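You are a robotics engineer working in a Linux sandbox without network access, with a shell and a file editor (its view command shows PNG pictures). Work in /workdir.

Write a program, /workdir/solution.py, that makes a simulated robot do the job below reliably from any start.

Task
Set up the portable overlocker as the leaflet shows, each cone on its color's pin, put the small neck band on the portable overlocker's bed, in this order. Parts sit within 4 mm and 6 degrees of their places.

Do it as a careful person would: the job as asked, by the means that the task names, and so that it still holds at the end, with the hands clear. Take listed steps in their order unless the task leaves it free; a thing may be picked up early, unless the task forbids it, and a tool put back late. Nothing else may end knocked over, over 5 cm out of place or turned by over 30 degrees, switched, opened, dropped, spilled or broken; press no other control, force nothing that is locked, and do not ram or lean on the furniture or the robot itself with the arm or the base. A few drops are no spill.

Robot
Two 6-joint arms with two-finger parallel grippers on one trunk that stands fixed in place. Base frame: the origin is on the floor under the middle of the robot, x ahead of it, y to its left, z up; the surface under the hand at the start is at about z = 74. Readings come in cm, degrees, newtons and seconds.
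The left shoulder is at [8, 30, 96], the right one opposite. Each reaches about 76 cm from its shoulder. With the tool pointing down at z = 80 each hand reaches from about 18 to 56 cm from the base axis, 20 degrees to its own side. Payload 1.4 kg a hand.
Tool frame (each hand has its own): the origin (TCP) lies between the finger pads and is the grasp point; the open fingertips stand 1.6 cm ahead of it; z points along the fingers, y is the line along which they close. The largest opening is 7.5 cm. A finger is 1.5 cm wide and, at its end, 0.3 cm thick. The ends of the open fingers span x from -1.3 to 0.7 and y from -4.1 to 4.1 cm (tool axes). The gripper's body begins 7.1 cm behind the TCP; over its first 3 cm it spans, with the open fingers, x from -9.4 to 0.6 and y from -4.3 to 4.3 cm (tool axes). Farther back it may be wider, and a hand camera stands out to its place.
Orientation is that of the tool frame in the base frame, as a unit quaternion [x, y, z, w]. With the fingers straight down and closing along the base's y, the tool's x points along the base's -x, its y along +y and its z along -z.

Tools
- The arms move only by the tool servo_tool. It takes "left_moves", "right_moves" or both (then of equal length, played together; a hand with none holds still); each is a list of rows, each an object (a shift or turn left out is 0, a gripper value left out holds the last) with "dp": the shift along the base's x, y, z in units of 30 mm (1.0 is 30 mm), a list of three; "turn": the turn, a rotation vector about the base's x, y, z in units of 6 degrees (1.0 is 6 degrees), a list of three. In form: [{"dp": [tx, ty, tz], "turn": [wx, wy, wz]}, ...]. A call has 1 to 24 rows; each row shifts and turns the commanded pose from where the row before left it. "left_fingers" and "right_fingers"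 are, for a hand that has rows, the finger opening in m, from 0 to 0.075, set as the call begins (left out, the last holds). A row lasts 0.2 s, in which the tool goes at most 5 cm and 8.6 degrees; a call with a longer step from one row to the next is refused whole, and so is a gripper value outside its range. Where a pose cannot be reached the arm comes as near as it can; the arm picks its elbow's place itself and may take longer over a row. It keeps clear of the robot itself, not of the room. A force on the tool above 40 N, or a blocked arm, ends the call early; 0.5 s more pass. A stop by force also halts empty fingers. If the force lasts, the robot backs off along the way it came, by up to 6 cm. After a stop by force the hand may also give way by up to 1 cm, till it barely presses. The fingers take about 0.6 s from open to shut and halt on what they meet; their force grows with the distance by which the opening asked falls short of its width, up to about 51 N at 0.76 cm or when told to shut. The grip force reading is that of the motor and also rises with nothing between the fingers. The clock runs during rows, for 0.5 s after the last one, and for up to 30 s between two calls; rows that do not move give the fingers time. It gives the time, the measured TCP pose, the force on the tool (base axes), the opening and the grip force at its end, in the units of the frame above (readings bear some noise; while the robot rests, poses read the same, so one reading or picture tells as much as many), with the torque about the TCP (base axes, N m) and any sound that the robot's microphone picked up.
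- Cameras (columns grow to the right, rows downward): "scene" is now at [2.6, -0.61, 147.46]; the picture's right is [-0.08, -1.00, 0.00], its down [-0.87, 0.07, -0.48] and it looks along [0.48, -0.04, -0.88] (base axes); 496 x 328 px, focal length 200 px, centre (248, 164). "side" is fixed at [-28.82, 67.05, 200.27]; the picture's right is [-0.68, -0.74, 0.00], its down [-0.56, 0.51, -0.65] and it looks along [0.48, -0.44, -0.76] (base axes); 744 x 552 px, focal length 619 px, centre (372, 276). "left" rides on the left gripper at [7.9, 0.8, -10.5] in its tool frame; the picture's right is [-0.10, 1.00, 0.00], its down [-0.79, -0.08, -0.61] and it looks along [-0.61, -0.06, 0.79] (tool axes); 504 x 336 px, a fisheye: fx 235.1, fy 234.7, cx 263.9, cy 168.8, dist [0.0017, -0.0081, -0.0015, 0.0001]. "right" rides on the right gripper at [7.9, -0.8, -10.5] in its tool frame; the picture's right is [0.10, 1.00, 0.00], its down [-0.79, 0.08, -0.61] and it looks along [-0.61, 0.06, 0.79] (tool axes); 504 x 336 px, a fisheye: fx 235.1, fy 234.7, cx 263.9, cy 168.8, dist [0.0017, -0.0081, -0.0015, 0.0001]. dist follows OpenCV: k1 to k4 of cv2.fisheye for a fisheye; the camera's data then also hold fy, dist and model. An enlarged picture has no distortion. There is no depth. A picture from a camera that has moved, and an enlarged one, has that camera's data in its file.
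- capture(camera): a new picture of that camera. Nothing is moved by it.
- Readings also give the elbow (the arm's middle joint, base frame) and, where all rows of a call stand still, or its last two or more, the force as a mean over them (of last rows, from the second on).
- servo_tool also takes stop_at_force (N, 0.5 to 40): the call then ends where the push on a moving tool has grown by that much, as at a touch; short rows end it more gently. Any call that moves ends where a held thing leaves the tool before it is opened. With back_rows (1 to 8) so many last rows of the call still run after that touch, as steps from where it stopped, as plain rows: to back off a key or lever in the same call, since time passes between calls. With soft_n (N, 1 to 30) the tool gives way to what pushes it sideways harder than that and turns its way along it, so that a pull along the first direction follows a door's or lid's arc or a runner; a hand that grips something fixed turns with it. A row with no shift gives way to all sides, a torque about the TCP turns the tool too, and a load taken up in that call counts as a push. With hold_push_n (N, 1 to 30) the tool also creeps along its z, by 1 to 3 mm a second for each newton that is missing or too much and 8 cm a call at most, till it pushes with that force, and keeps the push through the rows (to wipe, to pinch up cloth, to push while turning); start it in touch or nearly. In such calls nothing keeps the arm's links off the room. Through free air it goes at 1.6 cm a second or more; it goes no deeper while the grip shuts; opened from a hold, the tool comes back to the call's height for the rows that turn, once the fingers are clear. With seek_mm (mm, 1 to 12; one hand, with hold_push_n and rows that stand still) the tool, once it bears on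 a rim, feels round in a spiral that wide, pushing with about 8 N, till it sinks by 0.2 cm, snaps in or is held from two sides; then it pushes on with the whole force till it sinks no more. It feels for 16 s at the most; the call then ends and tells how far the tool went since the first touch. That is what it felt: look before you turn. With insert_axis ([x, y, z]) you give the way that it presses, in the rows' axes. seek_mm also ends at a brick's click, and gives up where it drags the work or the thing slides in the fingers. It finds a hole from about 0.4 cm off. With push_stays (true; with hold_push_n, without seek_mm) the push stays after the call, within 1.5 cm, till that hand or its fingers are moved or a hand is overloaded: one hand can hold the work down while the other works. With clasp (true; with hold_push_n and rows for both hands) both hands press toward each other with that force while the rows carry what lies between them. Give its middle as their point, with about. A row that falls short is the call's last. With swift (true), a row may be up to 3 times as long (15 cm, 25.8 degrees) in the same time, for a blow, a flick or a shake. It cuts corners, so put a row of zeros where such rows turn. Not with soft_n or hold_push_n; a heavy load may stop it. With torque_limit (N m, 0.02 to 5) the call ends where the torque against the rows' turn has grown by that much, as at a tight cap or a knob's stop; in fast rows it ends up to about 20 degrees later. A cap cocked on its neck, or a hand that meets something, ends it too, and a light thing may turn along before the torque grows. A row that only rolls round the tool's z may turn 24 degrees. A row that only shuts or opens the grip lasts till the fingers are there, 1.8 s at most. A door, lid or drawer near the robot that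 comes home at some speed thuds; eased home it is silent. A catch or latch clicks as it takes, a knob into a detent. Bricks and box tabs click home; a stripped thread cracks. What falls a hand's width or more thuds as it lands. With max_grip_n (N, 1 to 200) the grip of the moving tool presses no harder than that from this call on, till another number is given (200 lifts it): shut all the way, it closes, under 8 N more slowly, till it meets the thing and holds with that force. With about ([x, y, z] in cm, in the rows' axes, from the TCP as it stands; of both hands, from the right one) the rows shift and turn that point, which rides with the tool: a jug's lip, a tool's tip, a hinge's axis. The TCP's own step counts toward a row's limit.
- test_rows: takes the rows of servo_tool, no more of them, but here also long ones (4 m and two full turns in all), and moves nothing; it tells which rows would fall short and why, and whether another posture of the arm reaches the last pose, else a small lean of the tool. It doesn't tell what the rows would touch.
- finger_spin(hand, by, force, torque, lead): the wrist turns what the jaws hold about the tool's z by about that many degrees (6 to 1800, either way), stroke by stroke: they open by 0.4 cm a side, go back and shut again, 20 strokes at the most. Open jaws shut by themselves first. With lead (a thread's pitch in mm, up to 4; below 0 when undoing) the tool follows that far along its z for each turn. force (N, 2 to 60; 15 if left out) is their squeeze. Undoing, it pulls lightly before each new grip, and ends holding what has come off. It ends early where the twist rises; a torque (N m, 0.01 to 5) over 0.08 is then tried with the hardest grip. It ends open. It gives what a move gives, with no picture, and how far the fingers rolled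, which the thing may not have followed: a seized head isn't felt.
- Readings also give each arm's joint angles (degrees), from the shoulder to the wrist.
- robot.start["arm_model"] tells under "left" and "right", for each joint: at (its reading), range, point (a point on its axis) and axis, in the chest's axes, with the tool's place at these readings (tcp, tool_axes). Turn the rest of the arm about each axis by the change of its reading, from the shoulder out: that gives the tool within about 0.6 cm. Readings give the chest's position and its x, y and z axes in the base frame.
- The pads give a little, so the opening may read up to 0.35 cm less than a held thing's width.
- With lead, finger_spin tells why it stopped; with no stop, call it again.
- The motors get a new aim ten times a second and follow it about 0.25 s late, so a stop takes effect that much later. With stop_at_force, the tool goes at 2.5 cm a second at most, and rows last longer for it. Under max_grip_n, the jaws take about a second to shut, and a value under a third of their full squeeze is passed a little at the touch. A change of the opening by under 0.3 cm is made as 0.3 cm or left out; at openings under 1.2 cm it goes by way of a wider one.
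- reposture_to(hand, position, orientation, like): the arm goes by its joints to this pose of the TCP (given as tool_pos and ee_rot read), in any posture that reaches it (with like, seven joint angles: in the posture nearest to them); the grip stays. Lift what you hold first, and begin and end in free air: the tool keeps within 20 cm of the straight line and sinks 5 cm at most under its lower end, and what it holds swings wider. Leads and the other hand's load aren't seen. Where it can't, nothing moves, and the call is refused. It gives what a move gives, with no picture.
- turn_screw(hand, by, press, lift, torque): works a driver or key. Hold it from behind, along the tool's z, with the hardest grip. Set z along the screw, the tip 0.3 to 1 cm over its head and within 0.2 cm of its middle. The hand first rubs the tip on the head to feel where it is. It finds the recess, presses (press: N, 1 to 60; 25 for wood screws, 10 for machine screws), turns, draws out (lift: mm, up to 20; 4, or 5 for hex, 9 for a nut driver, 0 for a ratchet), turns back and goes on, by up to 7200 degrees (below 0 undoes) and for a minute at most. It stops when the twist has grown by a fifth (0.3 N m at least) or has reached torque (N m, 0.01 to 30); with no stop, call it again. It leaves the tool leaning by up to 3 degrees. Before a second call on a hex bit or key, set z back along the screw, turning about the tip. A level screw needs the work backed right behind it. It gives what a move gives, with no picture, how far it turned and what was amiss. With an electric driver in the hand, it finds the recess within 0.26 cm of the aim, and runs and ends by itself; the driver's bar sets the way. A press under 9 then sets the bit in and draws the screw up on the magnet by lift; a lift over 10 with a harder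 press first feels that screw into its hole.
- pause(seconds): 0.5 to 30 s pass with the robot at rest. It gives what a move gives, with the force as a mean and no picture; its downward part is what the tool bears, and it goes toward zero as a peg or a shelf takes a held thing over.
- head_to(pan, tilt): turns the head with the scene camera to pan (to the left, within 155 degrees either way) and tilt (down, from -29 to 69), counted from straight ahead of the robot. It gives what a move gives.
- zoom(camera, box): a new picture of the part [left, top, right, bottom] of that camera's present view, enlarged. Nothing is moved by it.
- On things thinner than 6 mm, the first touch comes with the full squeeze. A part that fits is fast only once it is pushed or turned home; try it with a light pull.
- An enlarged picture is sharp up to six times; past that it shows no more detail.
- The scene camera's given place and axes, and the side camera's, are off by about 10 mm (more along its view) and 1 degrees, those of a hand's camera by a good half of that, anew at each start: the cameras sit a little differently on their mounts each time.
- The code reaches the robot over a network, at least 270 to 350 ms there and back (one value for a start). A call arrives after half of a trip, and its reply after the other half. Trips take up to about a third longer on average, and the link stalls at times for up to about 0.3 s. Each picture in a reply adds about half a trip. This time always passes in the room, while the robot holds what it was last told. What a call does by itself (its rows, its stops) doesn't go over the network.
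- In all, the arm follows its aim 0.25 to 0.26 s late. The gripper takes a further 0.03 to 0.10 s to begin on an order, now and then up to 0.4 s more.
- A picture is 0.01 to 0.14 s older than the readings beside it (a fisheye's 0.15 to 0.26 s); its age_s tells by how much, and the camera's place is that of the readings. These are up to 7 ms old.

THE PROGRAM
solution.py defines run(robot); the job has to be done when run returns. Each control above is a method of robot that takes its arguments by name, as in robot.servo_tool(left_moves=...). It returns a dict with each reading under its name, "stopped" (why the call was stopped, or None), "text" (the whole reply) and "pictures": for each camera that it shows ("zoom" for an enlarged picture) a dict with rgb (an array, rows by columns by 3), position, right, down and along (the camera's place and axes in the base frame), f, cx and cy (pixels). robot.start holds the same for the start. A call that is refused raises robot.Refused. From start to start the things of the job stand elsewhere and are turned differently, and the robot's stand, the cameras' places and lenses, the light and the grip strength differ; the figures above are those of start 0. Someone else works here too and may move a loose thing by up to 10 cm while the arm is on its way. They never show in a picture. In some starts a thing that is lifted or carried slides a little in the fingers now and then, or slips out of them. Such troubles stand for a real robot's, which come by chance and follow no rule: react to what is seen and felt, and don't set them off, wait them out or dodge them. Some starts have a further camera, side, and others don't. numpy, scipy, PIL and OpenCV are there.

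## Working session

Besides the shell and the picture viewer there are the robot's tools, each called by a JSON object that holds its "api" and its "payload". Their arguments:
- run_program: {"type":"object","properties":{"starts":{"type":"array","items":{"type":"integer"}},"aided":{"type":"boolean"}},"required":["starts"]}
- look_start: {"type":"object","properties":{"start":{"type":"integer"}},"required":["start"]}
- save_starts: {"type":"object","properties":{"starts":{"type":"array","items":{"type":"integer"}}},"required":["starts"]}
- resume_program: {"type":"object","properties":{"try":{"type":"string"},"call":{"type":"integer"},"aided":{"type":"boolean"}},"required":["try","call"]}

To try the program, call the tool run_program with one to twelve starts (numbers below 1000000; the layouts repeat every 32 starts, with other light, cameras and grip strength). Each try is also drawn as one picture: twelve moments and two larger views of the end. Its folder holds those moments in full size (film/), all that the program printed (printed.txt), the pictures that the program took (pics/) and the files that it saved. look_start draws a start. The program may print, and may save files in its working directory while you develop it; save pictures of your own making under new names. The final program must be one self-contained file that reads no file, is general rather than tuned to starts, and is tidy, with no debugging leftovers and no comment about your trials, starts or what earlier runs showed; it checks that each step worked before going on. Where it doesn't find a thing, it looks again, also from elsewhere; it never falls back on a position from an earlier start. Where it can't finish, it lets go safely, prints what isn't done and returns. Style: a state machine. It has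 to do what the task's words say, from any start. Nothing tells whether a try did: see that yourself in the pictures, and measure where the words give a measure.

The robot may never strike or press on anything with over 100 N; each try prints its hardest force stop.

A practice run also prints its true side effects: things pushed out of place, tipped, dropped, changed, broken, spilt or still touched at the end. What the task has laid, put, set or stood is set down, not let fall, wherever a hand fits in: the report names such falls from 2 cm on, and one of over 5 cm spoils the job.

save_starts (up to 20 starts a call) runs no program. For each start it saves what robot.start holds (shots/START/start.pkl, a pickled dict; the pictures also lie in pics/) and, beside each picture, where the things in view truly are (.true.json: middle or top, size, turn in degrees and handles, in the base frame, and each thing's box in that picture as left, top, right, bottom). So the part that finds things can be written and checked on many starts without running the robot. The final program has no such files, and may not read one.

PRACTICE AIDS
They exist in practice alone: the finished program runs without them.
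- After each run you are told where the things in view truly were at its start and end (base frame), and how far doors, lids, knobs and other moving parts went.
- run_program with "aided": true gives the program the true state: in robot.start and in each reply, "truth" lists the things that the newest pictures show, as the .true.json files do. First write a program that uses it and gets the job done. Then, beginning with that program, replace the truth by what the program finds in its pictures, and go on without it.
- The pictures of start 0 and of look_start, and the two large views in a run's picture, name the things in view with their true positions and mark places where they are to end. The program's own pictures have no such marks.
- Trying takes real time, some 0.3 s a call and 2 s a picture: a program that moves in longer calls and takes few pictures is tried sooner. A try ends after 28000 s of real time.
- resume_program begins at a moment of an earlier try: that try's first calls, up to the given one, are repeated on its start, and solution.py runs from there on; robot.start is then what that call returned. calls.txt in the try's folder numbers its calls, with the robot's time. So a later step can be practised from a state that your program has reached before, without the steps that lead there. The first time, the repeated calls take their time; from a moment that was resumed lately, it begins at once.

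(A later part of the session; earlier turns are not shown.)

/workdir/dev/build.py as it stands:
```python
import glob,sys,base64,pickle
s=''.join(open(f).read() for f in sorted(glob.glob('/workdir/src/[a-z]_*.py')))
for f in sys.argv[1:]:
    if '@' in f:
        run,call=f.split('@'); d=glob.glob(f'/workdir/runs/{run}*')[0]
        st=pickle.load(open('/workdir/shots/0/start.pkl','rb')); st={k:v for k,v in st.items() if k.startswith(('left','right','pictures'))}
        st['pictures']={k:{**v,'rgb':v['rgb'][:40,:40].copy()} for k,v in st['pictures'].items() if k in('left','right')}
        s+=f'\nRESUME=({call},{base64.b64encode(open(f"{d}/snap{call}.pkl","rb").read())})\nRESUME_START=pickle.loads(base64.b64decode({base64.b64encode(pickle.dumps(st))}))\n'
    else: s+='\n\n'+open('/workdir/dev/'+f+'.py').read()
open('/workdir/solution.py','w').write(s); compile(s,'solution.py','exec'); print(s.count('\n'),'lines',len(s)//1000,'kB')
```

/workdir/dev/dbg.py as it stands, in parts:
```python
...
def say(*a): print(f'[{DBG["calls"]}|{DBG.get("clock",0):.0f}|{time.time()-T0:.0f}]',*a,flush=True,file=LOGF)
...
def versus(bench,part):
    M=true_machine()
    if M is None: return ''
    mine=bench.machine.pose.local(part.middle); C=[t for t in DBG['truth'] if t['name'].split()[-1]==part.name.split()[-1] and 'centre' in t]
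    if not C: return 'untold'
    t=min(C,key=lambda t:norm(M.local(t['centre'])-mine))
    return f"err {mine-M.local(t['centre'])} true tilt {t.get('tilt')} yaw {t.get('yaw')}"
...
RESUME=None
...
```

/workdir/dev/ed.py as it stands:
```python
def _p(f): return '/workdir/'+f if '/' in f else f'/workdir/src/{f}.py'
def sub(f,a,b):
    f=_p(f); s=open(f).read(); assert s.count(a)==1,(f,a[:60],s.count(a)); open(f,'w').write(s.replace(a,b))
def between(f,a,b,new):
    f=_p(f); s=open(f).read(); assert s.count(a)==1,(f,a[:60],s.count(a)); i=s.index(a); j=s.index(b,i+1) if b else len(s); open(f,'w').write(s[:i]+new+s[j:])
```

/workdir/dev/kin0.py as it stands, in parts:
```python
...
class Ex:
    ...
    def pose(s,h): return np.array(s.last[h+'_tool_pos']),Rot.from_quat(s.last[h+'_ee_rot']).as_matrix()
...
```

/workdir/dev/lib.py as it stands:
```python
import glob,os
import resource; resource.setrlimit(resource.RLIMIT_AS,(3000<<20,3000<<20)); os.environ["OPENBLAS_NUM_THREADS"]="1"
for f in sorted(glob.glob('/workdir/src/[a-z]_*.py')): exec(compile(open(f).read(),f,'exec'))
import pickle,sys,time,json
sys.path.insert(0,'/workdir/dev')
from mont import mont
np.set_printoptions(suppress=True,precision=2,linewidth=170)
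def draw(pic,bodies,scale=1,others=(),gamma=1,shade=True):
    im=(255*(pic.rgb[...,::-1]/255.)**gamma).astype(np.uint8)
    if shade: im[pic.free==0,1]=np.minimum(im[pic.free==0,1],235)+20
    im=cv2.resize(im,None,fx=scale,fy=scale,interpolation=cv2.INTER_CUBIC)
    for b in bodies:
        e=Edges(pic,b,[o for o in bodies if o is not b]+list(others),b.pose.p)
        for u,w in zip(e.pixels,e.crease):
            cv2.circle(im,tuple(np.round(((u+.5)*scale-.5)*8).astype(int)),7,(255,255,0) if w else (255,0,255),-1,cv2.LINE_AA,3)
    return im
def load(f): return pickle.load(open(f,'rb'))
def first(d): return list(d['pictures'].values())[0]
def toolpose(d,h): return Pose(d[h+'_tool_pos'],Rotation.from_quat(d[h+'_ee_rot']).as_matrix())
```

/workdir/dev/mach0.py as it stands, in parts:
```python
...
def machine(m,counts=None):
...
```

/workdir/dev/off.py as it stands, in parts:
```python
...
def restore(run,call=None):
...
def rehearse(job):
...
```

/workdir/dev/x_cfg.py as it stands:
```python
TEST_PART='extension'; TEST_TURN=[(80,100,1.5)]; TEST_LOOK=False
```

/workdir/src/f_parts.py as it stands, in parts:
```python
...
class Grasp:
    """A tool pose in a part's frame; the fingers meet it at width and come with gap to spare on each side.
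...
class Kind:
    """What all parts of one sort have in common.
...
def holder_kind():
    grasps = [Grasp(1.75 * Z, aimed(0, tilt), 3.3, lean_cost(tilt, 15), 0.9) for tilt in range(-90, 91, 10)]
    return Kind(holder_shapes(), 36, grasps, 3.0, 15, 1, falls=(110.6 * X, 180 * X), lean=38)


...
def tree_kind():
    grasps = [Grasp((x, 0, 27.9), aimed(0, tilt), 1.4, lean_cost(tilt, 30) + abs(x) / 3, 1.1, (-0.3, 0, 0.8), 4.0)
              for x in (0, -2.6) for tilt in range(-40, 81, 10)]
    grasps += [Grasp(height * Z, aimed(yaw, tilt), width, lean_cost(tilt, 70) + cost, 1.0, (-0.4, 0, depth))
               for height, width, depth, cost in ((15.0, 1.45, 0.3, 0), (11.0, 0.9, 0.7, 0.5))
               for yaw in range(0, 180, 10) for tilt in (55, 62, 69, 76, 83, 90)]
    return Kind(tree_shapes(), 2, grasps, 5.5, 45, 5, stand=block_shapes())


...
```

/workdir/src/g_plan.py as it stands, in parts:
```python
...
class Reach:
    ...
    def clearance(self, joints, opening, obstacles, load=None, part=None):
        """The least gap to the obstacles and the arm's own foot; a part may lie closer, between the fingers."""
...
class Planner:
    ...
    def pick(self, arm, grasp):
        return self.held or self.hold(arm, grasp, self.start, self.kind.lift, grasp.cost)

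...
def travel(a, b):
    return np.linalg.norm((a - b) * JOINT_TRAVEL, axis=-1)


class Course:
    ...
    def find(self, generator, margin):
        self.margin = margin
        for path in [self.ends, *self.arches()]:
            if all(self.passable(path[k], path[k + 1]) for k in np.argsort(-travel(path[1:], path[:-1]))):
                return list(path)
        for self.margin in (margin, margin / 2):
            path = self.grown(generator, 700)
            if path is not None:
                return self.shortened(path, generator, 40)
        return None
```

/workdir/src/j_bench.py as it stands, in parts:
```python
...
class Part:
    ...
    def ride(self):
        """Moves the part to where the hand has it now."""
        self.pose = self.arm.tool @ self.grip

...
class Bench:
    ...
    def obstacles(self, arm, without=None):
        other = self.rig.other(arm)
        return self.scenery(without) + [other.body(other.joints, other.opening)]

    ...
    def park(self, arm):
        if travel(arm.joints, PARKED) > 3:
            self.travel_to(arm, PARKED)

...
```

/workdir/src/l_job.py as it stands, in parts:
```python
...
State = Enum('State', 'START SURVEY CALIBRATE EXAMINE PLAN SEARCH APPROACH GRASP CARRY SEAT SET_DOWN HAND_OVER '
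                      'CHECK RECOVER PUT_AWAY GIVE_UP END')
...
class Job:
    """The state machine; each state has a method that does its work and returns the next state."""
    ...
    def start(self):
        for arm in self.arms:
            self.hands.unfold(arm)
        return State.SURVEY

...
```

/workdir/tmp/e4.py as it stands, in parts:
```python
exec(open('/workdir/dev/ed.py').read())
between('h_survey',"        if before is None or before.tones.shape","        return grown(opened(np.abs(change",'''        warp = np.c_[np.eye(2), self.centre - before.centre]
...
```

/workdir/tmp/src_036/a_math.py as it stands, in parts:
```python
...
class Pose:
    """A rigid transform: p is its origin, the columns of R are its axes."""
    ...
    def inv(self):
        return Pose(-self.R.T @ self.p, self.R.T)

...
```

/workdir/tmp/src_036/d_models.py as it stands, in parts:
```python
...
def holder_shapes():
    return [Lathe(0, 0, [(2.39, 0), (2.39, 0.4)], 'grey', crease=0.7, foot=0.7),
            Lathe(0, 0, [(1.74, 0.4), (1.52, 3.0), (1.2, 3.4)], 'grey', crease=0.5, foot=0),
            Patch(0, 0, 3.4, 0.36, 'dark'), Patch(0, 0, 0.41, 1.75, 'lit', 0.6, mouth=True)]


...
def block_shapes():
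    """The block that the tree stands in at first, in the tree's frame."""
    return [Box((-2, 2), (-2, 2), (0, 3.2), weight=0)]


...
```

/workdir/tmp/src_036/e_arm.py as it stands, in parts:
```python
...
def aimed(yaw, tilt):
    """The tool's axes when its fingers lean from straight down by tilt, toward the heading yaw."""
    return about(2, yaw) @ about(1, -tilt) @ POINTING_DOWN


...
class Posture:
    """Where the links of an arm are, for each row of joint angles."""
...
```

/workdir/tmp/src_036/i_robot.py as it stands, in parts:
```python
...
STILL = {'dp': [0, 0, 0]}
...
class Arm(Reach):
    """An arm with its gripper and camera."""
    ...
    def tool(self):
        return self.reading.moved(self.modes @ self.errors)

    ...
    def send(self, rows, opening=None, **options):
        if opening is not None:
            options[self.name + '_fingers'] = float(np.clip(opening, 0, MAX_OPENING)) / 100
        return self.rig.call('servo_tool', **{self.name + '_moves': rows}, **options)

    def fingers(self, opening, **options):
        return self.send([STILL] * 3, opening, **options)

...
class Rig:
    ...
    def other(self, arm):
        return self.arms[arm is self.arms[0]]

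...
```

View /workdir/tmp/m.png

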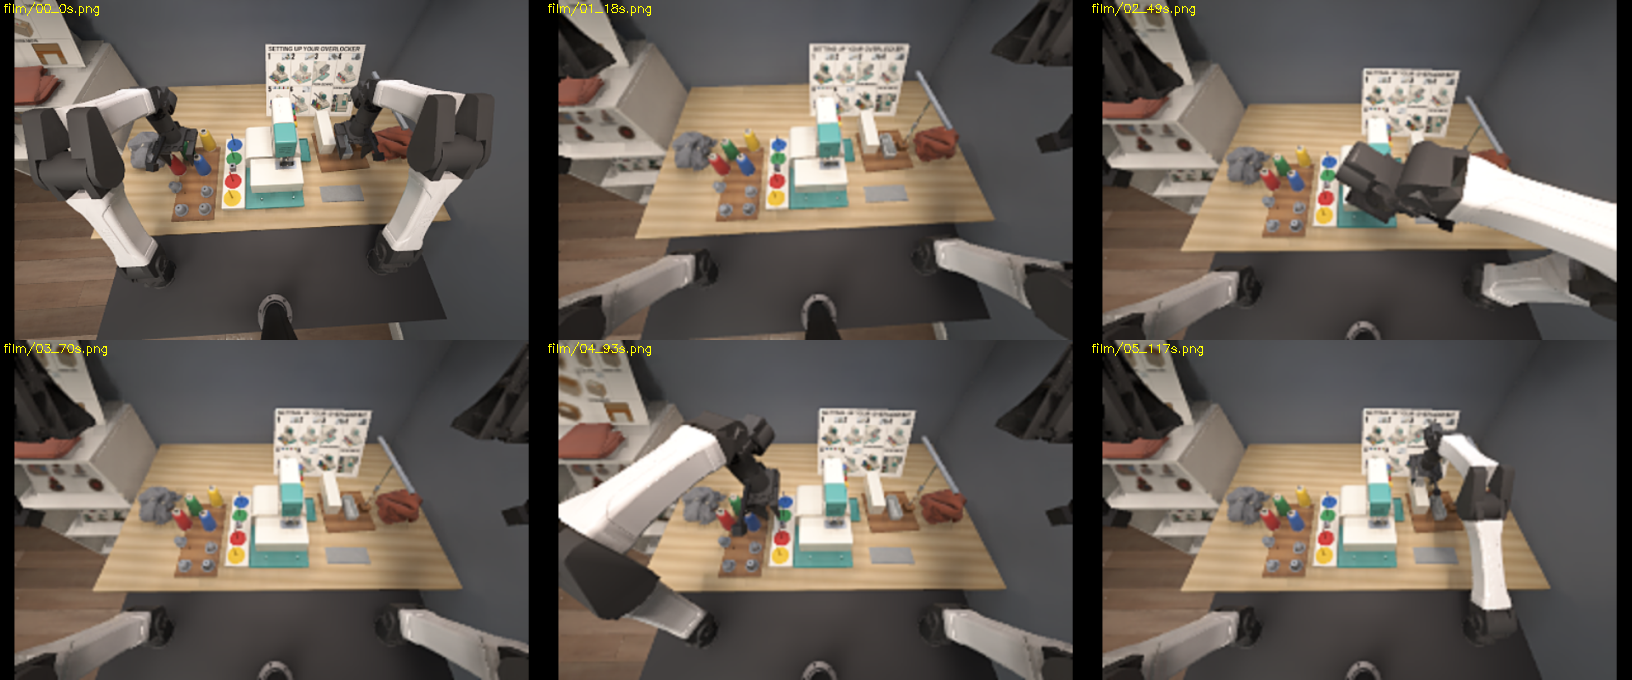

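```bash
cd /workdir; cat > tmp/p3.py <<'E'
import sys; sys.argv=sys.argv[:1]
exec(open('/workdir/dev/off.py').read())
job=restore('040_start7',94); h=job.hands; print(rehearse(job))
l,part,arm=job.leg,job.part,job.leg.arm
tree=[p for p in h.parts if 'tree' in p.name][0]; print('tree',tree.middle,tree.pose.yaw,tree.pose.tilt)
grip=l.pick.tool.inv()@part.pose
path=np.array([[-43, 21, 119, 37, -12, 105], [-20, 0, 129, 41, 9, 86], [-9, 3, 127, 48, 29, 59], [-5, 29, 113, 54, 52, 28], [-1, 44, 108, 50, 62, 23]],float)
J=np.vstack([np.linspace(a,b,7)[:-1] for a,b in zip(path,path[1:])]+[[-11.38,1.51,127.15,43.6,25.89,61.97]])
for j in J:
    P=Posture(-1,j); print(j.round(),P.p[0],P.R[0][:,2],'tree',arm.clearance(j[None],7.3,[tree.body]),arm.clearance(j[None],7.3,[tree.body],grip(part.kind.skin)),'all',arm.clearance(j[None],7.3,h.obstacles(arm,part),grip(part.kind.skin)))
E
python tmp/p3.py; grep -n "def tree_shapes" -A14 src/d_models.py
```

```text
tension 8.2 r w7.3 1.6(t14 h44) 1.7(t65 h-101) table 12s | 8pt 63/56 z131 0.3s | 12pt 127/44 z108 0.9s
tree [ 54.02 -40.98  88.82] 3.7275727507422127 0.8584604935289863
[-43.  21. 119.  37. -12. 105.] [ 36.15 -47.72  83.04] [ 0.18  0.12 -0.98] tree [3.] [3.] all [3.]
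[-39.  18. 121.  38.  -8. 102.] [ 36.09 -45.85  83.84] [ 0.15  0.07 -0.99] tree [2.25] [2.25] all [2.25]
[-35.  14. 122.  38.  -5.  99.] [ 35.85 -44.08  84.61] [ 0.13  0.02 -0.99] tree [3.] [3.] all [3.]
[-32.  10. 124.  39.  -2.  96.] [ 35.47 -42.42  85.36] [ 0.11 -0.04 -0.99] tree [3.] [3.] all [3.]
[-28.   7. 126.  40.   2.  92.] [ 34.96 -40.88  86.08] [ 0.1  -0.09 -0.99] tree [2.83] [2.83] all [2.83]
[-24.   4. 127.  40.   6.  89.] [ 34.34 -39.47  86.77] [ 0.1  -0.15 -0.98] tree [2.31] [2.31] all [2.31]
[-20.   0. 129.  41.   9.  86.] [ 33.63 -38.21  87.45] [ 0.11 -0.21 -0.97] tree [2.76] [2.76] all [2.76]
[-18.   0. 129.  42.  12.  82.] [ 32.9  -38.08  87.18] [ 0.07 -0.25 -0.97] tree [2.52] [2.52] all [2.52]
[-16.   1. 128.  43.  16.  77.] [ 32.16 -38.04  87.01] [ 0.04 -0.29 -0.95] tree [2.46] [2.46] all [2.46]
[-14.   2. 128.  44.  19.  72.] [ 31.45 -38.07  86.94] [ 0.01 -0.34 -0.94] tree [2.58] [2.58] all [2.58]
[-13.   2. 128.  46.  22.  68.] [ 30.76 -38.16  86.98] [-0.01 -0.39 -0.92] tree [2.88] [2.88] all [2.49]
[-11.   2. 127.  47.  26.  64.] [ 30.12 -38.32  87.12] [-0.03 -0.44 -0.9 ] tree [3.] [3.] all [2.39]
[ -9.   3. 127.  48.  29.  59.] [ 29.53 -38.53  87.37] [-0.05 -0.48 -0.87] tree [3.] [3.] all [2.56]
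[ -8.   7. 125.  49.  33.  54.] [ 29.46 -39.52  86.99] [-0.09 -0.53 -0.84] tree [3.] [3.] all [2.21]
[ -8.  12. 122.  50.  37.  49.] [ 29.46 -40.49  86.69] [-0.14 -0.58 -0.8 ] tree [2.34] [2.34] all [2.34]
[ -7.  16. 120.  51.  40.  44.] [ 29.54 -41.43  86.45] [-0.17 -0.63 -0.75] tree [1.99] [1.99] all [1.99]
[ -6.  20. 118.  52.  44.  38.] [ 29.73 -42.34  86.27] [-0.2  -0.68 -0.7 ] tree [2.48] [2.48] all [2.48]
[ -6.  25. 115.  53.  48.  33.] [ 30.02 -43.2   86.13] [-0.22 -0.73 -0.65] tree [3.] [3.] all [3.]
[ -5.  29. 113.  54.  52.  28.] [ 30.44 -43.99  86.02] [-0.24 -0.77 -0.59] tree [2.94] [2.94] all [2.94]
[ -4.  32. 112.  53.  54.  27.] [ 30.88 -44.1   85.41] [-0.23 -0.79 -0.57] tree [3.] [3.] all [3.]
[ -4.  34. 111.  53.  55.  26.] [ 31.32 -44.19  84.79] [-0.23 -0.81 -0.54] tree [3.] [3.] all [3.]
[ -3.  36. 110.  52.  57.  26.] [ 31.73 -44.26  84.16] [-0.22 -0.83 -0.51] tree [3.] [3.] all [3.]
[ -2.  39. 110.  51.  59.  25.] [ 32.13 -44.3   83.51] [-0.21 -0.85 -0.49] tree [3.] [3.] all [3.]
[ -2.  42. 109.  51.  60.  24.] [ 32.51 -44.32  82.85] [-0.2  -0.86 -0.46] tree [3.] [3.] all [3.]
[-11.   2. 127.  44.  26.  62.] [ 31.5  -38.96  87.65] [ 0.03 -0.45 -0.89] tree [2.98] [2.98] all [2.79]
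64:def tree_shapes():
65-    return [Lathe(0, 0, [(0.01, 0), (0.1, 0.3)], 'metal', step=0.15, core=(0.38, 0.38)),
66-            Box((-0.49, 0.49), (-0.49, 0.49), (0.3, 3.4), 0.05, 'metal', foot=0, step=0.15),
67-            Lathe(0, 0, [(0.45, 3.4), (0.45, 13.9)], 'metal', 0.5, foot=0),
68-            Lathe(0, 0, [(0.74, 13.9), (0.74, 16.1)], 'grey'),
69-            Lathe(0, 0, [(0.3, 16.1), (0.3, 27.4)], 'metal', 0.3, foot=0),
70-            Box((-13.2, 13.2), (-0.7, 0.7), (27.4, 28.4), 0.25, 'pale', foot=1),
71-            Box((-12.7, 12.7), (-0.1, 0.1), (26.4, 27.4), weight=0)]
72-
73-
74-def block_shapes():
75-    """The block that the tree stands in at first, in the tree's frame."""
76-    return [Box((-2, 2), (-2, 2), (0, 3.2), weight=0)]
77-
78-
```

```bash
cd /workdir; grep -n "def holder_shapes" -A16 src/d_models.py; cat > tmp/e5.py <<'E'
exec(open('/workdir/dev/ed.py').read())
sub('g_plan',"for self.margin in (margin, margin / 2):","for self.margin in (1.4 * margin, 0.9 * margin, 0.5 * margin):")
sub('f_parts',"5.5, 45, 5, stand=block_shapes())","5.5, 45, 5, falls=(90 * X,), stand=block_shapes())")
sub('f_parts',"    return Kind(holder_shapes()","    grasps += [Grasp(0.15 * Z, aimed(0, tilt), 4.75, 2.0, 0.9) for tilt in range(130, 231, 20)]\n    return Kind(holder_shapes()")
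E
python tmp/e5.py; cat > dev/x_slip.py <<'E'
# practice only: each step's part is let fall once, somewhere on its first carry
_carry=Job.carry; _fol=Arm.follow; SL={'on':None}
def carry(self):
    if RESUME or getattr(self.step,'dropped',0) or not any(k in self.step.name for k in SLIP_PARTS): return _carry(self)
    self.step.dropped=1; self.hands.park(self.hands.rig.other(self.leg.arm)); SL['on']=self.part
    return _carry(self)
Job.carry=carry
def fol(self,path,speed):
    part,SL['on']=SL['on'],None
    if not part: return _fol(self,path,speed)
    g=np.random.default_rng(DBG['calls']+int(self.rig.robot.start['pictures']['scene']['rgb'].sum()))
    fine=np.vstack([np.linspace(a,b,int(travel(a,b))+2)[:-1] for a,b in zip(path,path[1:])]); u=g.uniform(0,.8); k=int(u*len(fine))
    if k>1: _fol(self,list(fine[:k:3])+[fine[k]],speed)
    part.ride(); say(f'TEST drop {part.name} u{u:.2f}',part.middle,f'tilt {part.pose.tilt:.0f}')
    self.fingers(min(7.5,self.opening+3)); self.send([STILL]*3); self.fingers(0)
    return False
Arm.follow=fol
_giveup=Job.give_up
def give_up(self):
    _giveup(self); say('TEST FAILED',self.step.name,[(t['centre'],t.get('tilt')) for t in DBG['truth'] or [] if t['name'].split()[-1]==self.step.name.split()[-1] and 'centre' in t])
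    ps=[p for p in self.hands.parts if p.kind is self.step.kind and not p.seat]; p=max(ps,key=lambda p:p.handled)
    p.seat=Pose((0,0,-200)); p.pose=self.hands.machine.pose@p.seat; self.step.part=p
    return State.SURVEY
Job.give_up=give_up
_rec=Job.recover
def rec(self):
    r=_rec(self); SL['tell']=True; return r
Job.recover=rec
_sv=Job.survey
def sv(self):
    r=_sv(self)
    if SL.pop('tell',0):
        for p in self.hands.parts:
            if p.handled and not p.seat: say('TEST seen',p.name,p.pose and (p.middle,f't{p.pose.tilt:.0f} s{p.score:.2f}',versus(self.hands,p)))
    return r
Job.survey=sv
SETBACKS_A_STEP=7
E
echo "SLIP_PARTS=['']" > dev/x_cfg.py; find runs -name 'snap*.pkl' -not -path '*032_start12*' -delete; python dev/build.py dbg x_cfg x_slip
```

```text
44:def holder_shapes():
45-    return [Lathe(0, 0, [(2.39, 0), (2.39, 0.4)], 'grey', crease=0.7, foot=0.7),
46-            Lathe(0, 0, [(1.74, 0.4), (1.52, 3.0), (1.2, 3.4)], 'grey', crease=0.5, foot=0),
47-            Patch(0, 0, 3.4, 0.36, 'dark'), Patch(0, 0, 0.41, 1.75, 'lit', 0.6, mouth=True)]
48-
49-
50-def extension_shapes():
51-    return [Box((-9.6, 9.6), (-2.75, 2.75), (0, 7.3), 0.35, 'white', crease=0.3)]
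52-
53-
54-def catcher_shapes():
55-    core = (4.92, 1.67)
56-    shell = Lathe(0, 0, [(0.28, 0), (0.49, 0.09), (0.58, 0.3), (0.58, 4)], 'grey', core=core)
57-    shell.solid = False
58-    return [shell, Patch(0, 0, 4.01, 0.32, 'lit', 0.7, core, mouth=True), Patch(0, 0, 4.01, 0.56, 'lit', 0.5, core),
59-            Box((-5.1, 5.1), (-1.85, 1.85), (0, 0.25), weight=0),
60-            *(Box((-5.2, 5.2), (2.0 * s, 2.25 * s), (0.4, 4), weight=0) for s in (1, -1)),
2817 lines 142 kB
```

{"api": "run_program", "payload": {"starts": [1,3,6,9,14], "aided": true}}

```text
start 1: the program ran to its end; ended at 2435 s after 1211 calls; force stops 0; side effects: ps table is still touched; ps blue was dropped, not set down; ps tree was dropped, not set down; ps green was dropped, not set down; picture: runs/042_start1/film.png
truly, at the start (base frame, cm): cone holder middle [22.5, 17.8, 76.5], turned 90.0 degrees; thread cone middle [47.0, 13.3, 80.4], turned -133.0 degrees; cone holder middle [22.5, 9.2, 76.5], turned 90.0 degrees; thread cone middle [37.5, 18.0, 80.4], turned 90.0 degrees; cone holder middle [20.5, 26.1, 75.7], turned -107.0 degrees; thread cone middle [57.5, 16.9, 79.6], turned 151.0 degrees; cone holder middle [29.5, 9.2, 76.5], turned 90.0 degrees; thread cone middle [37.5, 9.0, 80.4], turned 90.0 degrees; thread tree middle [49.3, -55.2, 89.0], turned 0.0 degrees; bed extension middle [49.3, -40.2, 78.4], turned -90.0 degrees; trim catcher middle [49.3, -48.4, 76.8], turned 0.0 degrees; small neck band middle [26.5, -44.3, 74.2], its own corners [[23.0, -52.2, 74.1], [29.6, -52.3, 74.1], [29.9, -52.2, 74.2], [23.3, -52.2, 74.3]], 55% lying open; portable overlocker's bed top [26.7, -18.3, 83.5], turned 0.0 degrees; grey cardigan middle [49.5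, 35.9, 76.8], its own corners (two of the hem, then the upper outer ends) [[50.3, 43.3, 74.3], [56.5, 28.0, 74.3], [49.4, 30.4, 74.5], [43.8, 36.1, 74.2]], the middle of its top edge [55.3, 38.6, 74.2], 16% lying open; fittings board middle [49.3, -47.4, 76.0], turned -90.0 degrees; cone board middle [35.0, 13.5, 75.1], turned -90.0 degrees
truly, at the end (base frame, cm): cone holder middle [42.9, -1.3, 79.2], turned 152.0 degrees; thread cone middle [25.6, -1.5, 83.5], turned -152.0 degrees; cone holder middle [25.5, -1.3, 79.2], turned -134.0 degrees; thread cone middle [32.7, -1.4, 83.5], turned 63.0 degrees; cone holder middle [32.5, -1.4, 79.2], turned 115.0 degrees; thread cone middle [42.7, -1.1, 83.5], turned -23.0 degrees; cone holder middle [49.9, -1.3, 79.2], turned 110.0 degrees; thread cone middle [49.9, -1.4, 83.5], turned 88.0 degrees; thread tree middle [47.8, -14.8, 99.0], turned -172.0 degrees; bed extension middle [20.4, -14.4, 79.4], turned 11.0 degrees; trim catcher middle [47.4, -30.9, 77.2], turned 180.0 degrees; small neck band middle [26.2, -32.4, 75.4], its own corners [[31.9, -28.2, 76.3], [30.1, -27.9, 79.5], [30.4, -27.9, 80.3], [34.7, -30.9, 76.3]], 48% lying open; portable overlocker's bed top [26.7, -18.3, 83.5], turned 0.0 degrees
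setback: the right arm did not arrive
setback: the bed extension cannot be made out
setback: the bed extension cannot be made out
setback: the bed extension cannot be made out
setback: the bed extension cannot be made out
setback: no way to bring the bed extension to its place
setback: no way to bring the bed extension to its place
setback: the right arm did not arrive
setback: no way to bring the trim catcher to its place
setback: no way to bring the trim catcher to its place
setback: no way to bring the trim catcher to its place
setback: the left arm did not arrive
setback: the right arm did not arrive
setback: the right arm did not arrive
setback: the cone holder is not where it was
setback: the cone holder is not where it was
setback: the cone holder is not where it was
setback: no way to bring the cone holder to its place
setback: the left arm did not arrive
setback: the hand did not get to the cone holder
setback: the grasp missed the cone holder
setback: the left arm did not arrive
setback: the left arm did not arrive
setback: the green cone is not in the hand as it was
setback: the left arm did not arrive
setback: the left arm did not arrive
setback: the right arm did not arrive
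setback: no way to bring the thread tree to its place
setback: no way to bring the thread tree to its place
setback: no way to bring the thread tree to its place
setback: no way to bring the thread tree to its place
setback: the thread tree is not where it was
setback: no way to bring the thread tree to its place
setback: the right arm did not arrive
setback: no way to bring the neck band to its place
setback: no way to bring the neck band to its place
setback: the neck band is not where it was
setback: no way to bring the neck band to its place
setback: no way to bring the neck band to its place
setback: no way to bring the neck band to its place
all done
real 2537s, cpu 650s, 1211 calls, 427 MB

start 3: the program ran to its end; ended at 1988 s after 1019 calls; force stops 0; side effects: ps green was dropped, not set down; ps yellow was dropped, not set down; ps blue was dropped, not set down; picture: runs/042_start3/film.png
truly, at the start (base frame, cm): cone holder middle [32.5, 27.8, 76.5], turned 90.0 degrees; thread cone middle [56.5, 19.0, 80.4], turned 90.0 degrees; cone holder middle [32.5, 19.2, 76.5], turned 90.0 degrees; thread cone middle [47.5, 28.0, 80.4], turned 90.0 degrees; cone holder middle [30.5, 36.6, 75.7], turned 58.0 degrees; thread cone middle [64.8, 18.4, 79.6], turned 161.0 degrees; cone holder middle [39.5, 19.2, 76.5], turned 90.0 degrees; thread cone middle [47.5, 19.0, 80.4], turned 90.0 degrees; thread tree middle [58.9, -46.6, 89.0], turned 9.0 degrees; bed extension middle [56.5, -31.9, 78.4], turned -81.0 degrees; trim catcher middle [57.8, -40.0, 76.8], turned 9.0 degrees; small neck band middle [36.5, -34.3, 74.2], its own corners [[33.0, -42.2, 74.1], [39.6, -42.3, 74.1], [39.9, -42.2, 74.2], [33.3, -42.2, 74.3]], 55%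 lying open; portable overlocker's bed top [36.7, -8.3, 83.5], turned 0.0 degrees; cone board middle [45.0, 23.5, 75.1], turned -90.0 degrees; fittings board middle [57.7, -39.0, 76.0], turned -81.0 degrees; grey cardigan middle [59.5, 45.9, 76.8], its own corners (two of the hem, then the upper outer ends) [[60.3, 53.3, 74.3], [66.5, 38.0, 74.3], [59.4, 40.4, 74.5], [53.8, 46.1, 74.2]], the middle of its top edge [65.3, 48.6, 74.2], 16% lying open
truly, at the end (base frame, cm): cone holder middle [42.4, 8.7, 79.2], turned 63.0 degrees; thread cone middle [35.7, 8.6, 83.5], turned 71.0 degrees; cone holder middle [53.0, 8.7, 79.2], turned 79.0 degrees; thread cone middle [42.3, 8.8, 83.5], turned -103.0 degrees; cone holder middle [35.6, 8.7, 79.2], turned -69.0 degrees; thread cone middle [53.1, 8.8, 83.5], turned -76.0 degrees; cone holder middle [59.9, 8.7, 79.2], turned 100.0 degrees; thread cone middle [59.7, 8.7, 83.5], turned -33.0 degrees; thread tree middle [49.9, -21.5, 80.4], turned 5.0 degrees; bed extension middle [34.6, -8.3, 79.8], turned 0.0 degrees; trim catcher middle [30.1, -57.0, 79.5], turned -131.0 degrees; small neck band middle [37.0, -8.3, 84.2], its own corners [[40.2, -0.9, 83.6], [33.6, -0.7, 83.6], [32.2, -1.5, 83.6], [38.5, -0.1, 83.8]], 54% lying open; portable overlocker's bed top [36.7, -8.3, 83.5], turned 0.0 degrees
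setback: the right arm did not arrive
setback: the right arm did not arrive
setback: the grasp missed the trim catcher
setback: the grasp missed the trim catcher
setback: the grasp missed the trim catcher
setback: the grasp missed the trim catcher
setback: the grasp missed the trim catcher
setback: the left arm did not arrive
setback: the left arm did not arrive
setback: the left arm did not arrive
setback: the left arm did not arrive
setback: the hand met something at the cone holder
setback: the left arm did not arrive
setback: the green cone is not in the hand as it was
setback: the left arm did not arrive
setback: the left arm did not arrive
setback: the left arm did not arrive
setback: the right arm did not arrive
setback: no way to bring the thread tree to its place
setback: no way to bring the thread tree to its place
setback: no way to bring the thread tree to its place
setback: the thread tree is not where it was
setback: the thread tree is not where it was
setback: no way to bring the thread tree to its place
setback: the right arm did not arrive
all done
real 1425s, cpu 353s, 1019 calls, 420 MB

start 6: the program ran to its end; ended at 2267 s after 1128 calls; force stops 0; side effects: ps tree on the floor; ps tree was dropped, not set down; ps yellow was dropped, not set down; ps blue was dropped, not set down; ps table was dropped, not set down; ps red was dropped, not set down; picture: runs/042_start6/film.png
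truly, at the start (base frame, cm): cone holder middle [27.5, 32.8, 76.5], turned 90.0 degrees; thread cone middle [51.5, 24.0, 80.4], turned 90.0 degrees; cone holder middle [27.5, 24.2, 76.5], turned 90.0 degrees; thread cone middle [42.5, 33.0, 80.4], turned 90.0 degrees; cone holder middle [37.8, 41.7, 75.7], turned 179.0 degrees; thread cone middle [59.1, 34.1, 79.6], turned 162.0 degrees; cone holder middle [34.5, 24.2, 76.5], turned 90.0 degrees; thread cone middle [42.5, 24.0, 80.4], turned 90.0 degrees; thread tree middle [51.0, -39.7, 89.0], turned 0.0 degrees; bed extension middle [52.3, -23.5, 78.4], turned 92.0 degrees; trim catcher middle [51.0, -33.0, 76.8], turned 0.0 degrees; small neck band middle [31.5, -29.3, 74.2], its own corners [[28.0, -37.2, 74.1], [34.6, -37.3, 74.1], [34.9, -37.2, 74.2], [28.3, -37.2, 74.3]], 55% lying open; portable overlocker's bed top [31.7, -3.3, 83.5], turned 0.0 degrees; cone board middle [40.0, 28.5, 75.1], turned -90.0 degrees; fittings board middle [51.0, -32.0, 76.0], turned -90.0 degrees; grey cardigan middle [54.5, 50.9, 76.8], its own corners (two of the hem, then the upper outer ends) [[55.3, 58.3, 74.3], [61.5, 43.0, 74.3], [54.4, 45.4, 74.5], [48.8, 51.1, 74.2]], the middle of its top edge [60.3, 53.6, 74.2], 16% lying open
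truly, at the end (base frame, cm): cone holder middle [37.6, 13.7, 79.2], turned 107.0 degrees; thread cone middle [30.8, 13.5, 83.1], turned 68.0 degrees; cone holder middle [23.1, 19.0, 75.8], turned -105.0 degrees; thread cone middle [37.8, 13.7, 83.5], turned -119.0 degrees; cone holder middle [54.9, 13.6, 79.2], turned -149.0 degrees; thread cone middle [48.1, 13.5, 83.5], turned 142.0 degrees; cone holder middle [48.0, 13.7, 79.2], turned 77.0 degrees; thread cone middle [54.8, 13.5, 83.5], turned -134.0 degrees; thread tree middle [-29.6, -60.7, 0.8], turned -58.0 degrees; bed extension middle [47.8, -22.5, 76.7], turned -103.0 degrees; trim catcher middle [52.3, -16.1, 77.2], turned 0.0 degrees; small neck band middle [31.6, -29.4, 74.2], its own corners [[28.1, -37.3, 74.1], [34.7, -37.3, 74.1], [35.1, -37.2, 74.2], [28.5, -37.4, 74.3]], 56% lying open; portable overlocker's bed top [31.7, -3.3, 83.5], turned 0.0 degrees
setback: the right arm did not arrive
setback: the bed extension cannot be made out
setback: the right arm did not arrive
setback: the right arm did not arrive
setback: no way to bring the bed extension to its place
setback: no way to bring the bed extension to its place
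setback: the right arm did not arrive
setback: the left arm did not arrive
setback: the left arm did not arrive
setback: the left arm did not arrive
setback: the left arm did not arrive
setback: no way to bring the cone holder to its place
setback: no way to bring the cone holder to its place
setback: no way to bring the cone holder to its place
setback: no way to bring the cone holder to its place
setback: no way to bring the cone holder to its place
setback: no way to bring the cone holder to its place
setback: the left arm did not arrive
setback: the left arm did not arrive
setback: the left arm did not arrive
setback: the left arm did not arrive
setback: the right arm did not arrive
setback: the right arm did not arrive
setback: out of reach of the right arm
setback: no place to put the thread tree down
setback: no place to put the thread tree down
setback: no place to put the thread tree down
setback: no place to put the thread tree down
setback: no place to put the thread tree down
setback: no place to put the thread tree down
setback: no free way for the right arm
setback: no free way for the right arm
setback: the neck band is not where it was
setback: no way to bring the neck band to its place
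setback: no way to bring the neck band to its place
setback: no way to bring the neck band to its place
setback: no way to bring the neck band to its place
setback: no way to bring the neck band to its place
setback: no way to bring the neck band to its place
all done
real 1895s, cpu 613s, 1128 calls, 424 MB

start 9: the program ran to its end; ended at 1622 s after 901 calls; force stops 0; side effects: none; picture: runs/042_start9/film.png
truly, at the start (base frame, cm): cone holder middle [22.5, 37.8, 76.5], turned 90.0 degrees; thread cone middle [57.1, 36.5, 79.6], turned -113.0 degrees; cone holder middle [22.5, 29.2, 76.5], turned 90.0 degrees; thread cone middle [37.5, 38.0, 80.4], turned 90.0 degrees; cone holder middle [27.2, 46.3, 75.7], turned 73.0 degrees; thread cone middle [46.5, 38.0, 80.4], turned 90.0 degrees; cone holder middle [29.5, 29.2, 76.5], turned 90.0 degrees; thread cone middle [37.5, 29.0, 80.4], turned 90.0 degrees; thread tree middle [48.6, -37.2, 89.0], turned 2.0 degrees; bed extension middle [48.0, -22.3, 78.4], turned -88.0 degrees; trim catcher middle [48.3, -30.5, 76.8], turned 2.0 degrees; small neck band middle [26.5, -24.3, 74.2], its own corners [[23.0, -32.2, 74.1], [29.6, -32.3, 74.1], [29.9, -32.2, 74.2], [23.3, -32.2, 74.3]], 55% lying open; portable overlocker's bed top [26.7, 1.7, 83.5], turned 0.0 degrees; cone board middle [35.0, 33.5, 75.1], turned -90.0 degrees; fittings board middle [48.3, -29.5, 76.0], turned -88.0 degrees; orange shorts middle [47.5, -49.5, 78.2], its own corners (two of the hem, then the upper outer ends) [[42.7, -46.7, 74.1], [46.1, -55.1, 74.1], [51.3, -51.9, 74.4], [51.2, -47.0, 74.1]], the middle of its top edge [54.9, -47.5, 74.2], 19% lying open
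truly, at the end (base frame, cm): cone holder middle [25.5, 18.6, 79.2], turned -1.0 degrees; thread cone middle [25.6, 18.5, 83.5], turned 47.0 degrees; cone holder middle [32.5, 18.7, 79.2], turned 109.0 degrees; thread cone middle [32.6, 18.8, 83.5], turned -79.0 degrees; cone holder middle [42.9, 18.7, 79.2], turned 41.0 degrees; thread cone middle [42.8, 18.7, 83.5], turned 58.0 degrees; cone holder middle [49.9, 18.6, 79.2], turned 156.0 degrees; thread cone middle [50.0, 18.5, 83.5], turned 70.0 degrees; thread tree middle [42.0, -10.4, 80.4], turned 13.0 degrees; bed extension middle [24.7, 1.7, 79.8], turned 0.0 degrees; trim catcher middle [47.4, -11.0, 77.2], turned -180.0 degrees; small neck band middle [25.7, 1.5, 84.1], its own corners [[21.8, -6.2, 83.6], [28.4, -6.3, 83.6], [30.1, -5.5, 83.6], [23.6, -6.5, 83.7]], 55% lying open; portable overlocker's bed top [26.7, 1.7, 83.5], turned 0.0 degrees
setback: the right arm did not arrive
setback: the right arm did not arrive
setback: the hand met something at the cone holder
setback: the left arm did not arrive
setback: the left arm did not arrive
setback: the hand met something at the cone holder
setback: the cone holder is not where it was
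setback: the left arm did not arrive
setback: the hand met something at the cone holder
setback: the left arm did not arrive
setback: the left arm did not arrive
setback: the left arm did not arrive
setback: the left arm did not arrive
setback: the left arm did not arrive
setback: the right arm did not arrive
setback: no way to bring the thread tree to its place
setback: no way to bring the thread tree to its place
setback: no way to bring the thread tree to its place
setback: no way to bring the thread tree to its place
setback: no way to bring the thread tree to its place
setback: no way to bring the thread tree to its place
setback: the right arm did not arrive
all done
real 1120s, cpu 244s, 901 calls, 424 MB

start 14: the program ran to its end; ended at 2295 s after 981 calls; force stops 0; side effects: none; picture: runs/042_start14/film.png
truly, at the start (base frame, cm): cone holder middle [22.5, 27.8, 76.5], turned 90.0 degrees; thread cone middle [46.5, 19.0, 80.4], turned 90.0 degrees; cone holder middle [22.5, 19.2, 76.5], turned 90.0 degrees; thread cone middle [44.0, 39.3, 77.4], turned -2.0 degrees; cone holder middle [35.3, 36.5, 75.7], turned -31.0 degrees; thread cone middle [56.9, 22.7, 79.6], turned -139.0 degrees; cone holder middle [29.5, 19.2, 76.5], turned 90.0 degrees; thread cone middle [37.3, 22.9, 80.4], turned 135.0 degrees; thread tree middle [47.6, -45.7, 89.0], turned 7.0 degrees; bed extension middle [45.9, -30.8, 78.4], turned -83.0 degrees; trim catcher middle [46.9, -39.0, 76.8], turned 7.0 degrees; small neck band middle [26.5, -34.3, 74.2], its own corners [[23.0, -42.2, 74.1], [29.6, -42.3, 74.1], [29.9, -42.2, 74.2], [23.3, -42.2, 74.3]], 55% lying open; portable overlocker's bed top [26.7, -8.3, 83.5], turned 0.0 degrees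; cone board middle [35.0, 23.5, 75.1], turned -90.0 degrees; orange shorts middle [47.5, -59.5, 78.2], its own corners (two of the hem, then the upper outer ends) [[42.7, -56.7, 74.1], [46.1, -65.1, 74.1], [51.3, -61.9, 74.4], [51.2, -57.0, 74.1]], the middle of its top edge [54.9, -57.5, 74.2], 19% lying open; grey cardigan middle [49.4, 46.1, 76.6], its own corners (two of the hem, then the upper outer ends) [[50.3, 53.3, 74.3], [56.5, 38.0, 74.3], [49.2, 40.6, 74.5], [43.9, 46.2, 74.3]], the middle of its top edge [55.4, 48.6, 74.2], 16% lying open
truly, at the end (base frame, cm): cone holder middle [22.5, 27.8, 76.5], turned 90.0 degrees; thread cone middle [46.5, 19.0, 80.4], turned 90.0 degrees; cone holder middle [22.5, 19.2, 76.5], turned 90.0 degrees; thread cone middle [44.0, 39.3, 77.4], turned -2.0 degrees; cone holder middle [35.3, 36.5, 75.7], turned -31.0 degrees; thread cone middle [56.9, 22.7, 79.6], turned -139.0 degrees; cone holder middle [29.5, 19.2, 76.5], turned 90.0 degrees; thread cone middle [37.3, 22.9, 80.4], turned 135.0 degrees; thread tree middle [47.6, -45.7, 89.0], turned 7.0 degrees; bed extension middle [18.8, -21.3, 77.6], turned 0.0 degrees; trim catcher middle [46.9, -39.0, 76.8], turned 7.0 degrees; small neck band middle [26.5, -34.3, 74.2], its own corners [[23.0, -42.2, 74.1], [29.6, -42.3, 74.1], [29.9, -42.2, 74.2], [23.3, -42.2, 74.3]], 55% lying open; portable overlocker's bed top [26.7, -8.3, 83.5], turned 0.0 degrees
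setback: the right arm did not arrive
setback: no way to bring the bed extension to its place
setback: no way to bring the bed extension to its place
setback: no way to bring the bed extension to its place
setback: no way to bring the bed extension to its place
setback: no way to bring the bed extension to its place
setback: the bed extension cannot be made out
setback: the bed extension cannot be made out
setback: the bed extension cannot be made out
setback: the bed extension cannot be made out
setback: the bed extension cannot be made out
setback: the bed extension cannot be made out
not done: trim catcher, cone holder, cone holder, cone holder, cone holder, blue cone, green cone, red cone, yellow cone, thread tree, neck band
real 2096s, cpu 996s, 981 calls, 424 MB
```

```bash
cd /workdir; for s in 1 6 14; do echo "--- $s"; sed -n '/TEST drop/,/FAILED/p' runs/042_start$s/log.txt | sed '/FAILED/q' | grep -v "survey M\|learn\|== [CGARE]\|lower\|MISS" | cut -c1-200 | head -22; done
```

```text
--- 1
[69|144|87] TEST drop bed extension u0.77 [ 15.02 -11.39  94.93] tilt 8
[72|150|89] !! SETBACK the right arm did not arrive
[80|154|113] TEST seen bed extension (array([ 18.75, -12.56,  77.12]), 't95 s0.69', 'err [  3.47  -0.78 -12.08] true tilt 0 yaw -24.0')
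[88|189|138] !! SETBACK the bed extension cannot be made out
[96|198|158] TEST seen bed extension (array([ 18.75, -12.56,  77.12]), 't95 s0.69', 'err [  3.46  -0.78 -12.08] true tilt 0 yaw -24.0')
[103|228|178] !! SETBACK the bed extension cannot be made out
[111|238|198] TEST seen bed extension (array([ 18.74, -12.56,  77.14]), 't95 s0.69', 'err [  3.56  -0.78 -12.06] true tilt 0 yaw -24.0')
[119|271|223] !! SETBACK the bed extension cannot be made out
[127|281|256] TEST seen bed extension (array([ 18.75, -12.57,  77.11]), 't95 s0.69', 'err [  3.56  -0.79 -12.09] true tilt 0 yaw -25.0')
[134|312|275] !! SETBACK the bed extension cannot be made out
[142|322|295] TEST seen bed extension (array([ 21.49, -14.65,  77.21]), 't74 s0.80', 'err [ 0.7  -0.67 -2.39] true tilt 72 yaw 13.0')
[149|360|322] holes False facing -0.66
[149|360|322] examined [ 21.49 -14.65  77.21] t74 -> [ 20.74 -13.98  79.66] t106 z [-0.96 -0.05 -0.27] err [ 0.05 -0.    0.06] true tilt 72 yaw 13.0
[157|367|340] !! SETBACK no way to bring the bed extension to its place
[164|367|360] TEST seen bed extension (array([ 21.7 , -14.72,  76.98]), 't103 s0.79', 'err [ 1.01 -0.74 -2.62] true tilt 72 yaw 13.0')
[175|417|390] holes False facing -0.52
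[175|417|390] examined [ 21.7  -14.72  76.98] t103 -> [ 21.   -11.84  78.47] t71 z [0.95 0.04 0.32] err [ 0.31  2.14 -1.13] true tilt 72 yaw 13.0
[184|424|401] !! SETBACK no way to bring the bed extension to its place
[184|424|401] TEST FAILED bed extension [([20.8, -14.6, 79.6], 72)]
--- 6
[75|147|79] TEST drop bed extension u0.51 [ 29.84 -29.35 101.29] tilt 4
[78|153|82] !! SETBACK the right arm did not arrive
[86|156|107] TEST seen bed extension (array([ 31.11, -35.19,  76.65]), 't89 s0.76', 'err [ 0.08 -0.27 -0.45] true tilt 90 yaw -40.0')
[96|202|134] holes True facing -0.72
[96|202|134] examined [ 31.11 -35.19  76.65] t89 -> [ 30.95 -34.91  77.08] t89 z [ 0.99 -0.14  0.02] err [-0.08  0.01 -0.02] true tilt 90 yaw -40.0
[104|207|158] == PLAN bed extension 8.1 right w7.3 [ 27.34 -34.39  77.01] 1.4(t1 h15) 1.7(t65 h-90) via [ 31.59 -47.14  75.03] 0/25  
[109|235|166] refit bed extension q0.93 at [-13.61 -48.22   3.09] t89.5 y81.4 d0.23/0.8 err [ 0.01 -0.21  0.02] true tilt 90 yaw -40.0
[113|240|169] refit bed extension q0.92 at [-13.6  -48.21   3.14] t90.0 y81.4 d0.04/0.5 err [ 0.02 -0.2   0.04] true tilt 90 yaw -40.0
[119|252|174] grip 7.25 of 7.3
[123|255|177] refit bed extension q0.78 at [-13.03 -48.29   5.95] t90.1 y81.0 d0.12/0.8 err [ 0.09 -0.31  0.14] true tilt 91 yaw -38.0
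[126|263|182] refit bed extension q0.92 at [ -9.27 -60.69   3.93] t26.5 y-1.0 d0.08/0.9 err [ 0.14 -0.12  0.29] true tilt 27 yaw 89.0
[126|263|182] == SET_DOWN bed extension
[151|321|250] !! SETBACK the bed extension cannot be made out
[159|335|268] TEST seen bed extension (array([78.69, -4.37, 85.06]), 't88 s0.43', 'err [ 46.89  26.16 -47.04] true tilt 85 yaw 174.0')
[169|374|295] !! SETBACK the right arm did not arrive
[170|380|297] !! SETBACK the right arm did not arrive
[178|382|305] TEST seen bed extension (array([81.41, -7.22, 76.4 ]), 't151 s0.43', 'err [35.26 15.15 -2.  ] true tilt 180 yaw -91.0')
[191|420|337] holes True facing -0.26
[191|420|337] examined [81.41 -7.22 76.4 ] t151 -> [ 77.32 -20.32  78.4 ] t153 z [-0.38  0.24 -0.89] err [31.37  1.99 -0.  ] true tilt 180 yaw -91.0
[199|425|347] == PLAN bed extension 14.0 right w7.3 [ 78.72 -21.2   81.65] 3.3(t83 h43) 2.0(t60 h-90) via [ 32.24 -49.68  83.6 ] 180/90  
[205|445|353] refit bed extension q0.47 at [ 36.98 -33.68   7.18] t156.2 y107.9 d0.78/10.4 err [30.87  1.95 -0.56] true tilt 180 yaw -91.0
[205|445|356] !! SETBACK no way to bring the bed extension to its place
--- 14
[71|143|81] TEST drop bed extension u0.52 [ 26.21 -15.78 105.41] tilt 10
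[74|149|84] !! SETBACK the right arm did not arrive
[82|152|107] TEST seen bed extension (array([ 20.81, -23.74,  76.6 ]), 't101 s0.64', 'err [ 3.02 -1.45 -1.  ] true tilt 180 yaw 0.0')
[92|190|137] holes False facing -0.58
[92|190|137] examined [ 20.81 -23.74  76.6 ] t101 -> [ 20.66 -17.11  77.22] t101 z [-0.98  0.01 -0.19] err [ 2.82  5.17 -0.38] true tilt 180 yaw 0.0
[100|196|148] !! SETBACK no way to bring the bed extension to its place
[107|196|163] TEST seen bed extension (array([ 20.71, -23.62,  77.06]), 't102 s0.66', 'err [ 2.92 -1.33 -0.54] true tilt 180 yaw 0.0')
[117|244|193] holes True facing -0.93
[117|244|193] examined [ 20.71 -23.62  77.06] t102 -> [ 17.63 -22.27  77.71] t180 z [-0.01  0.   -1.  ] err [-0.16 -0.01  0.11] true tilt 180 yaw 0.0
[137|294|254] holes True facing -0.92
[137|294|254] examined [ 20.81 -23.74  76.6 ] t101 -> [ 17.66 -22.29  77.63] t180 z [-0.  0. -1.] err [-0.14 -0.03  0.03] true tilt 180 yaw 0.0
[156|337|297] holes True facing -0.91
[156|337|297] examined [ 20.85 -23.74  76.69] t102 -> [ 17.64 -22.27  77.69] t180 z [-0.  0. -1.] err [-0.15 -0.01  0.09] true tilt 180 yaw 0.0
[172|382|345] holes True facing -0.93
[172|382|345] examined [ 20.71 -23.61  77.05] t102 -> [ 17.66 -22.28  77.66] t180 z [-0.  0. -1.] err [-0.14 -0.02  0.06] true tilt 180 yaw 0.0
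[191|426|393] holes True facing -0.92
[191|426|393] examined [ 20.81 -23.73  76.6 ] t101 -> [ 17.68 -22.28  77.67] t180 z [ 0.01  0.   -1.  ] err [-0.12 -0.02  0.07] true tilt 180 yaw 0.0
[212|473|439] holes True facing -0.92
[212|473|439] examined [ 20.81 -23.74  76.59] t101 -> [ 17.7  -22.31  77.6 ] t179 z [ 0.01  0.   -1.  ] err [-0.09 -0.05 -0.  ] true tilt 180 yaw 0.0
[229|524|496] holes True facing -0.92
[229|524|496] examined [ 20.78 -23.74  76.6 ] t102 -> [ 17.66 -22.28  77.68] t180 z [-0.  0. -1.] err [-0.14 -0.02  0.08] true tilt 180 yaw 0.0
[247|576|547] holes True facing -0.93
```

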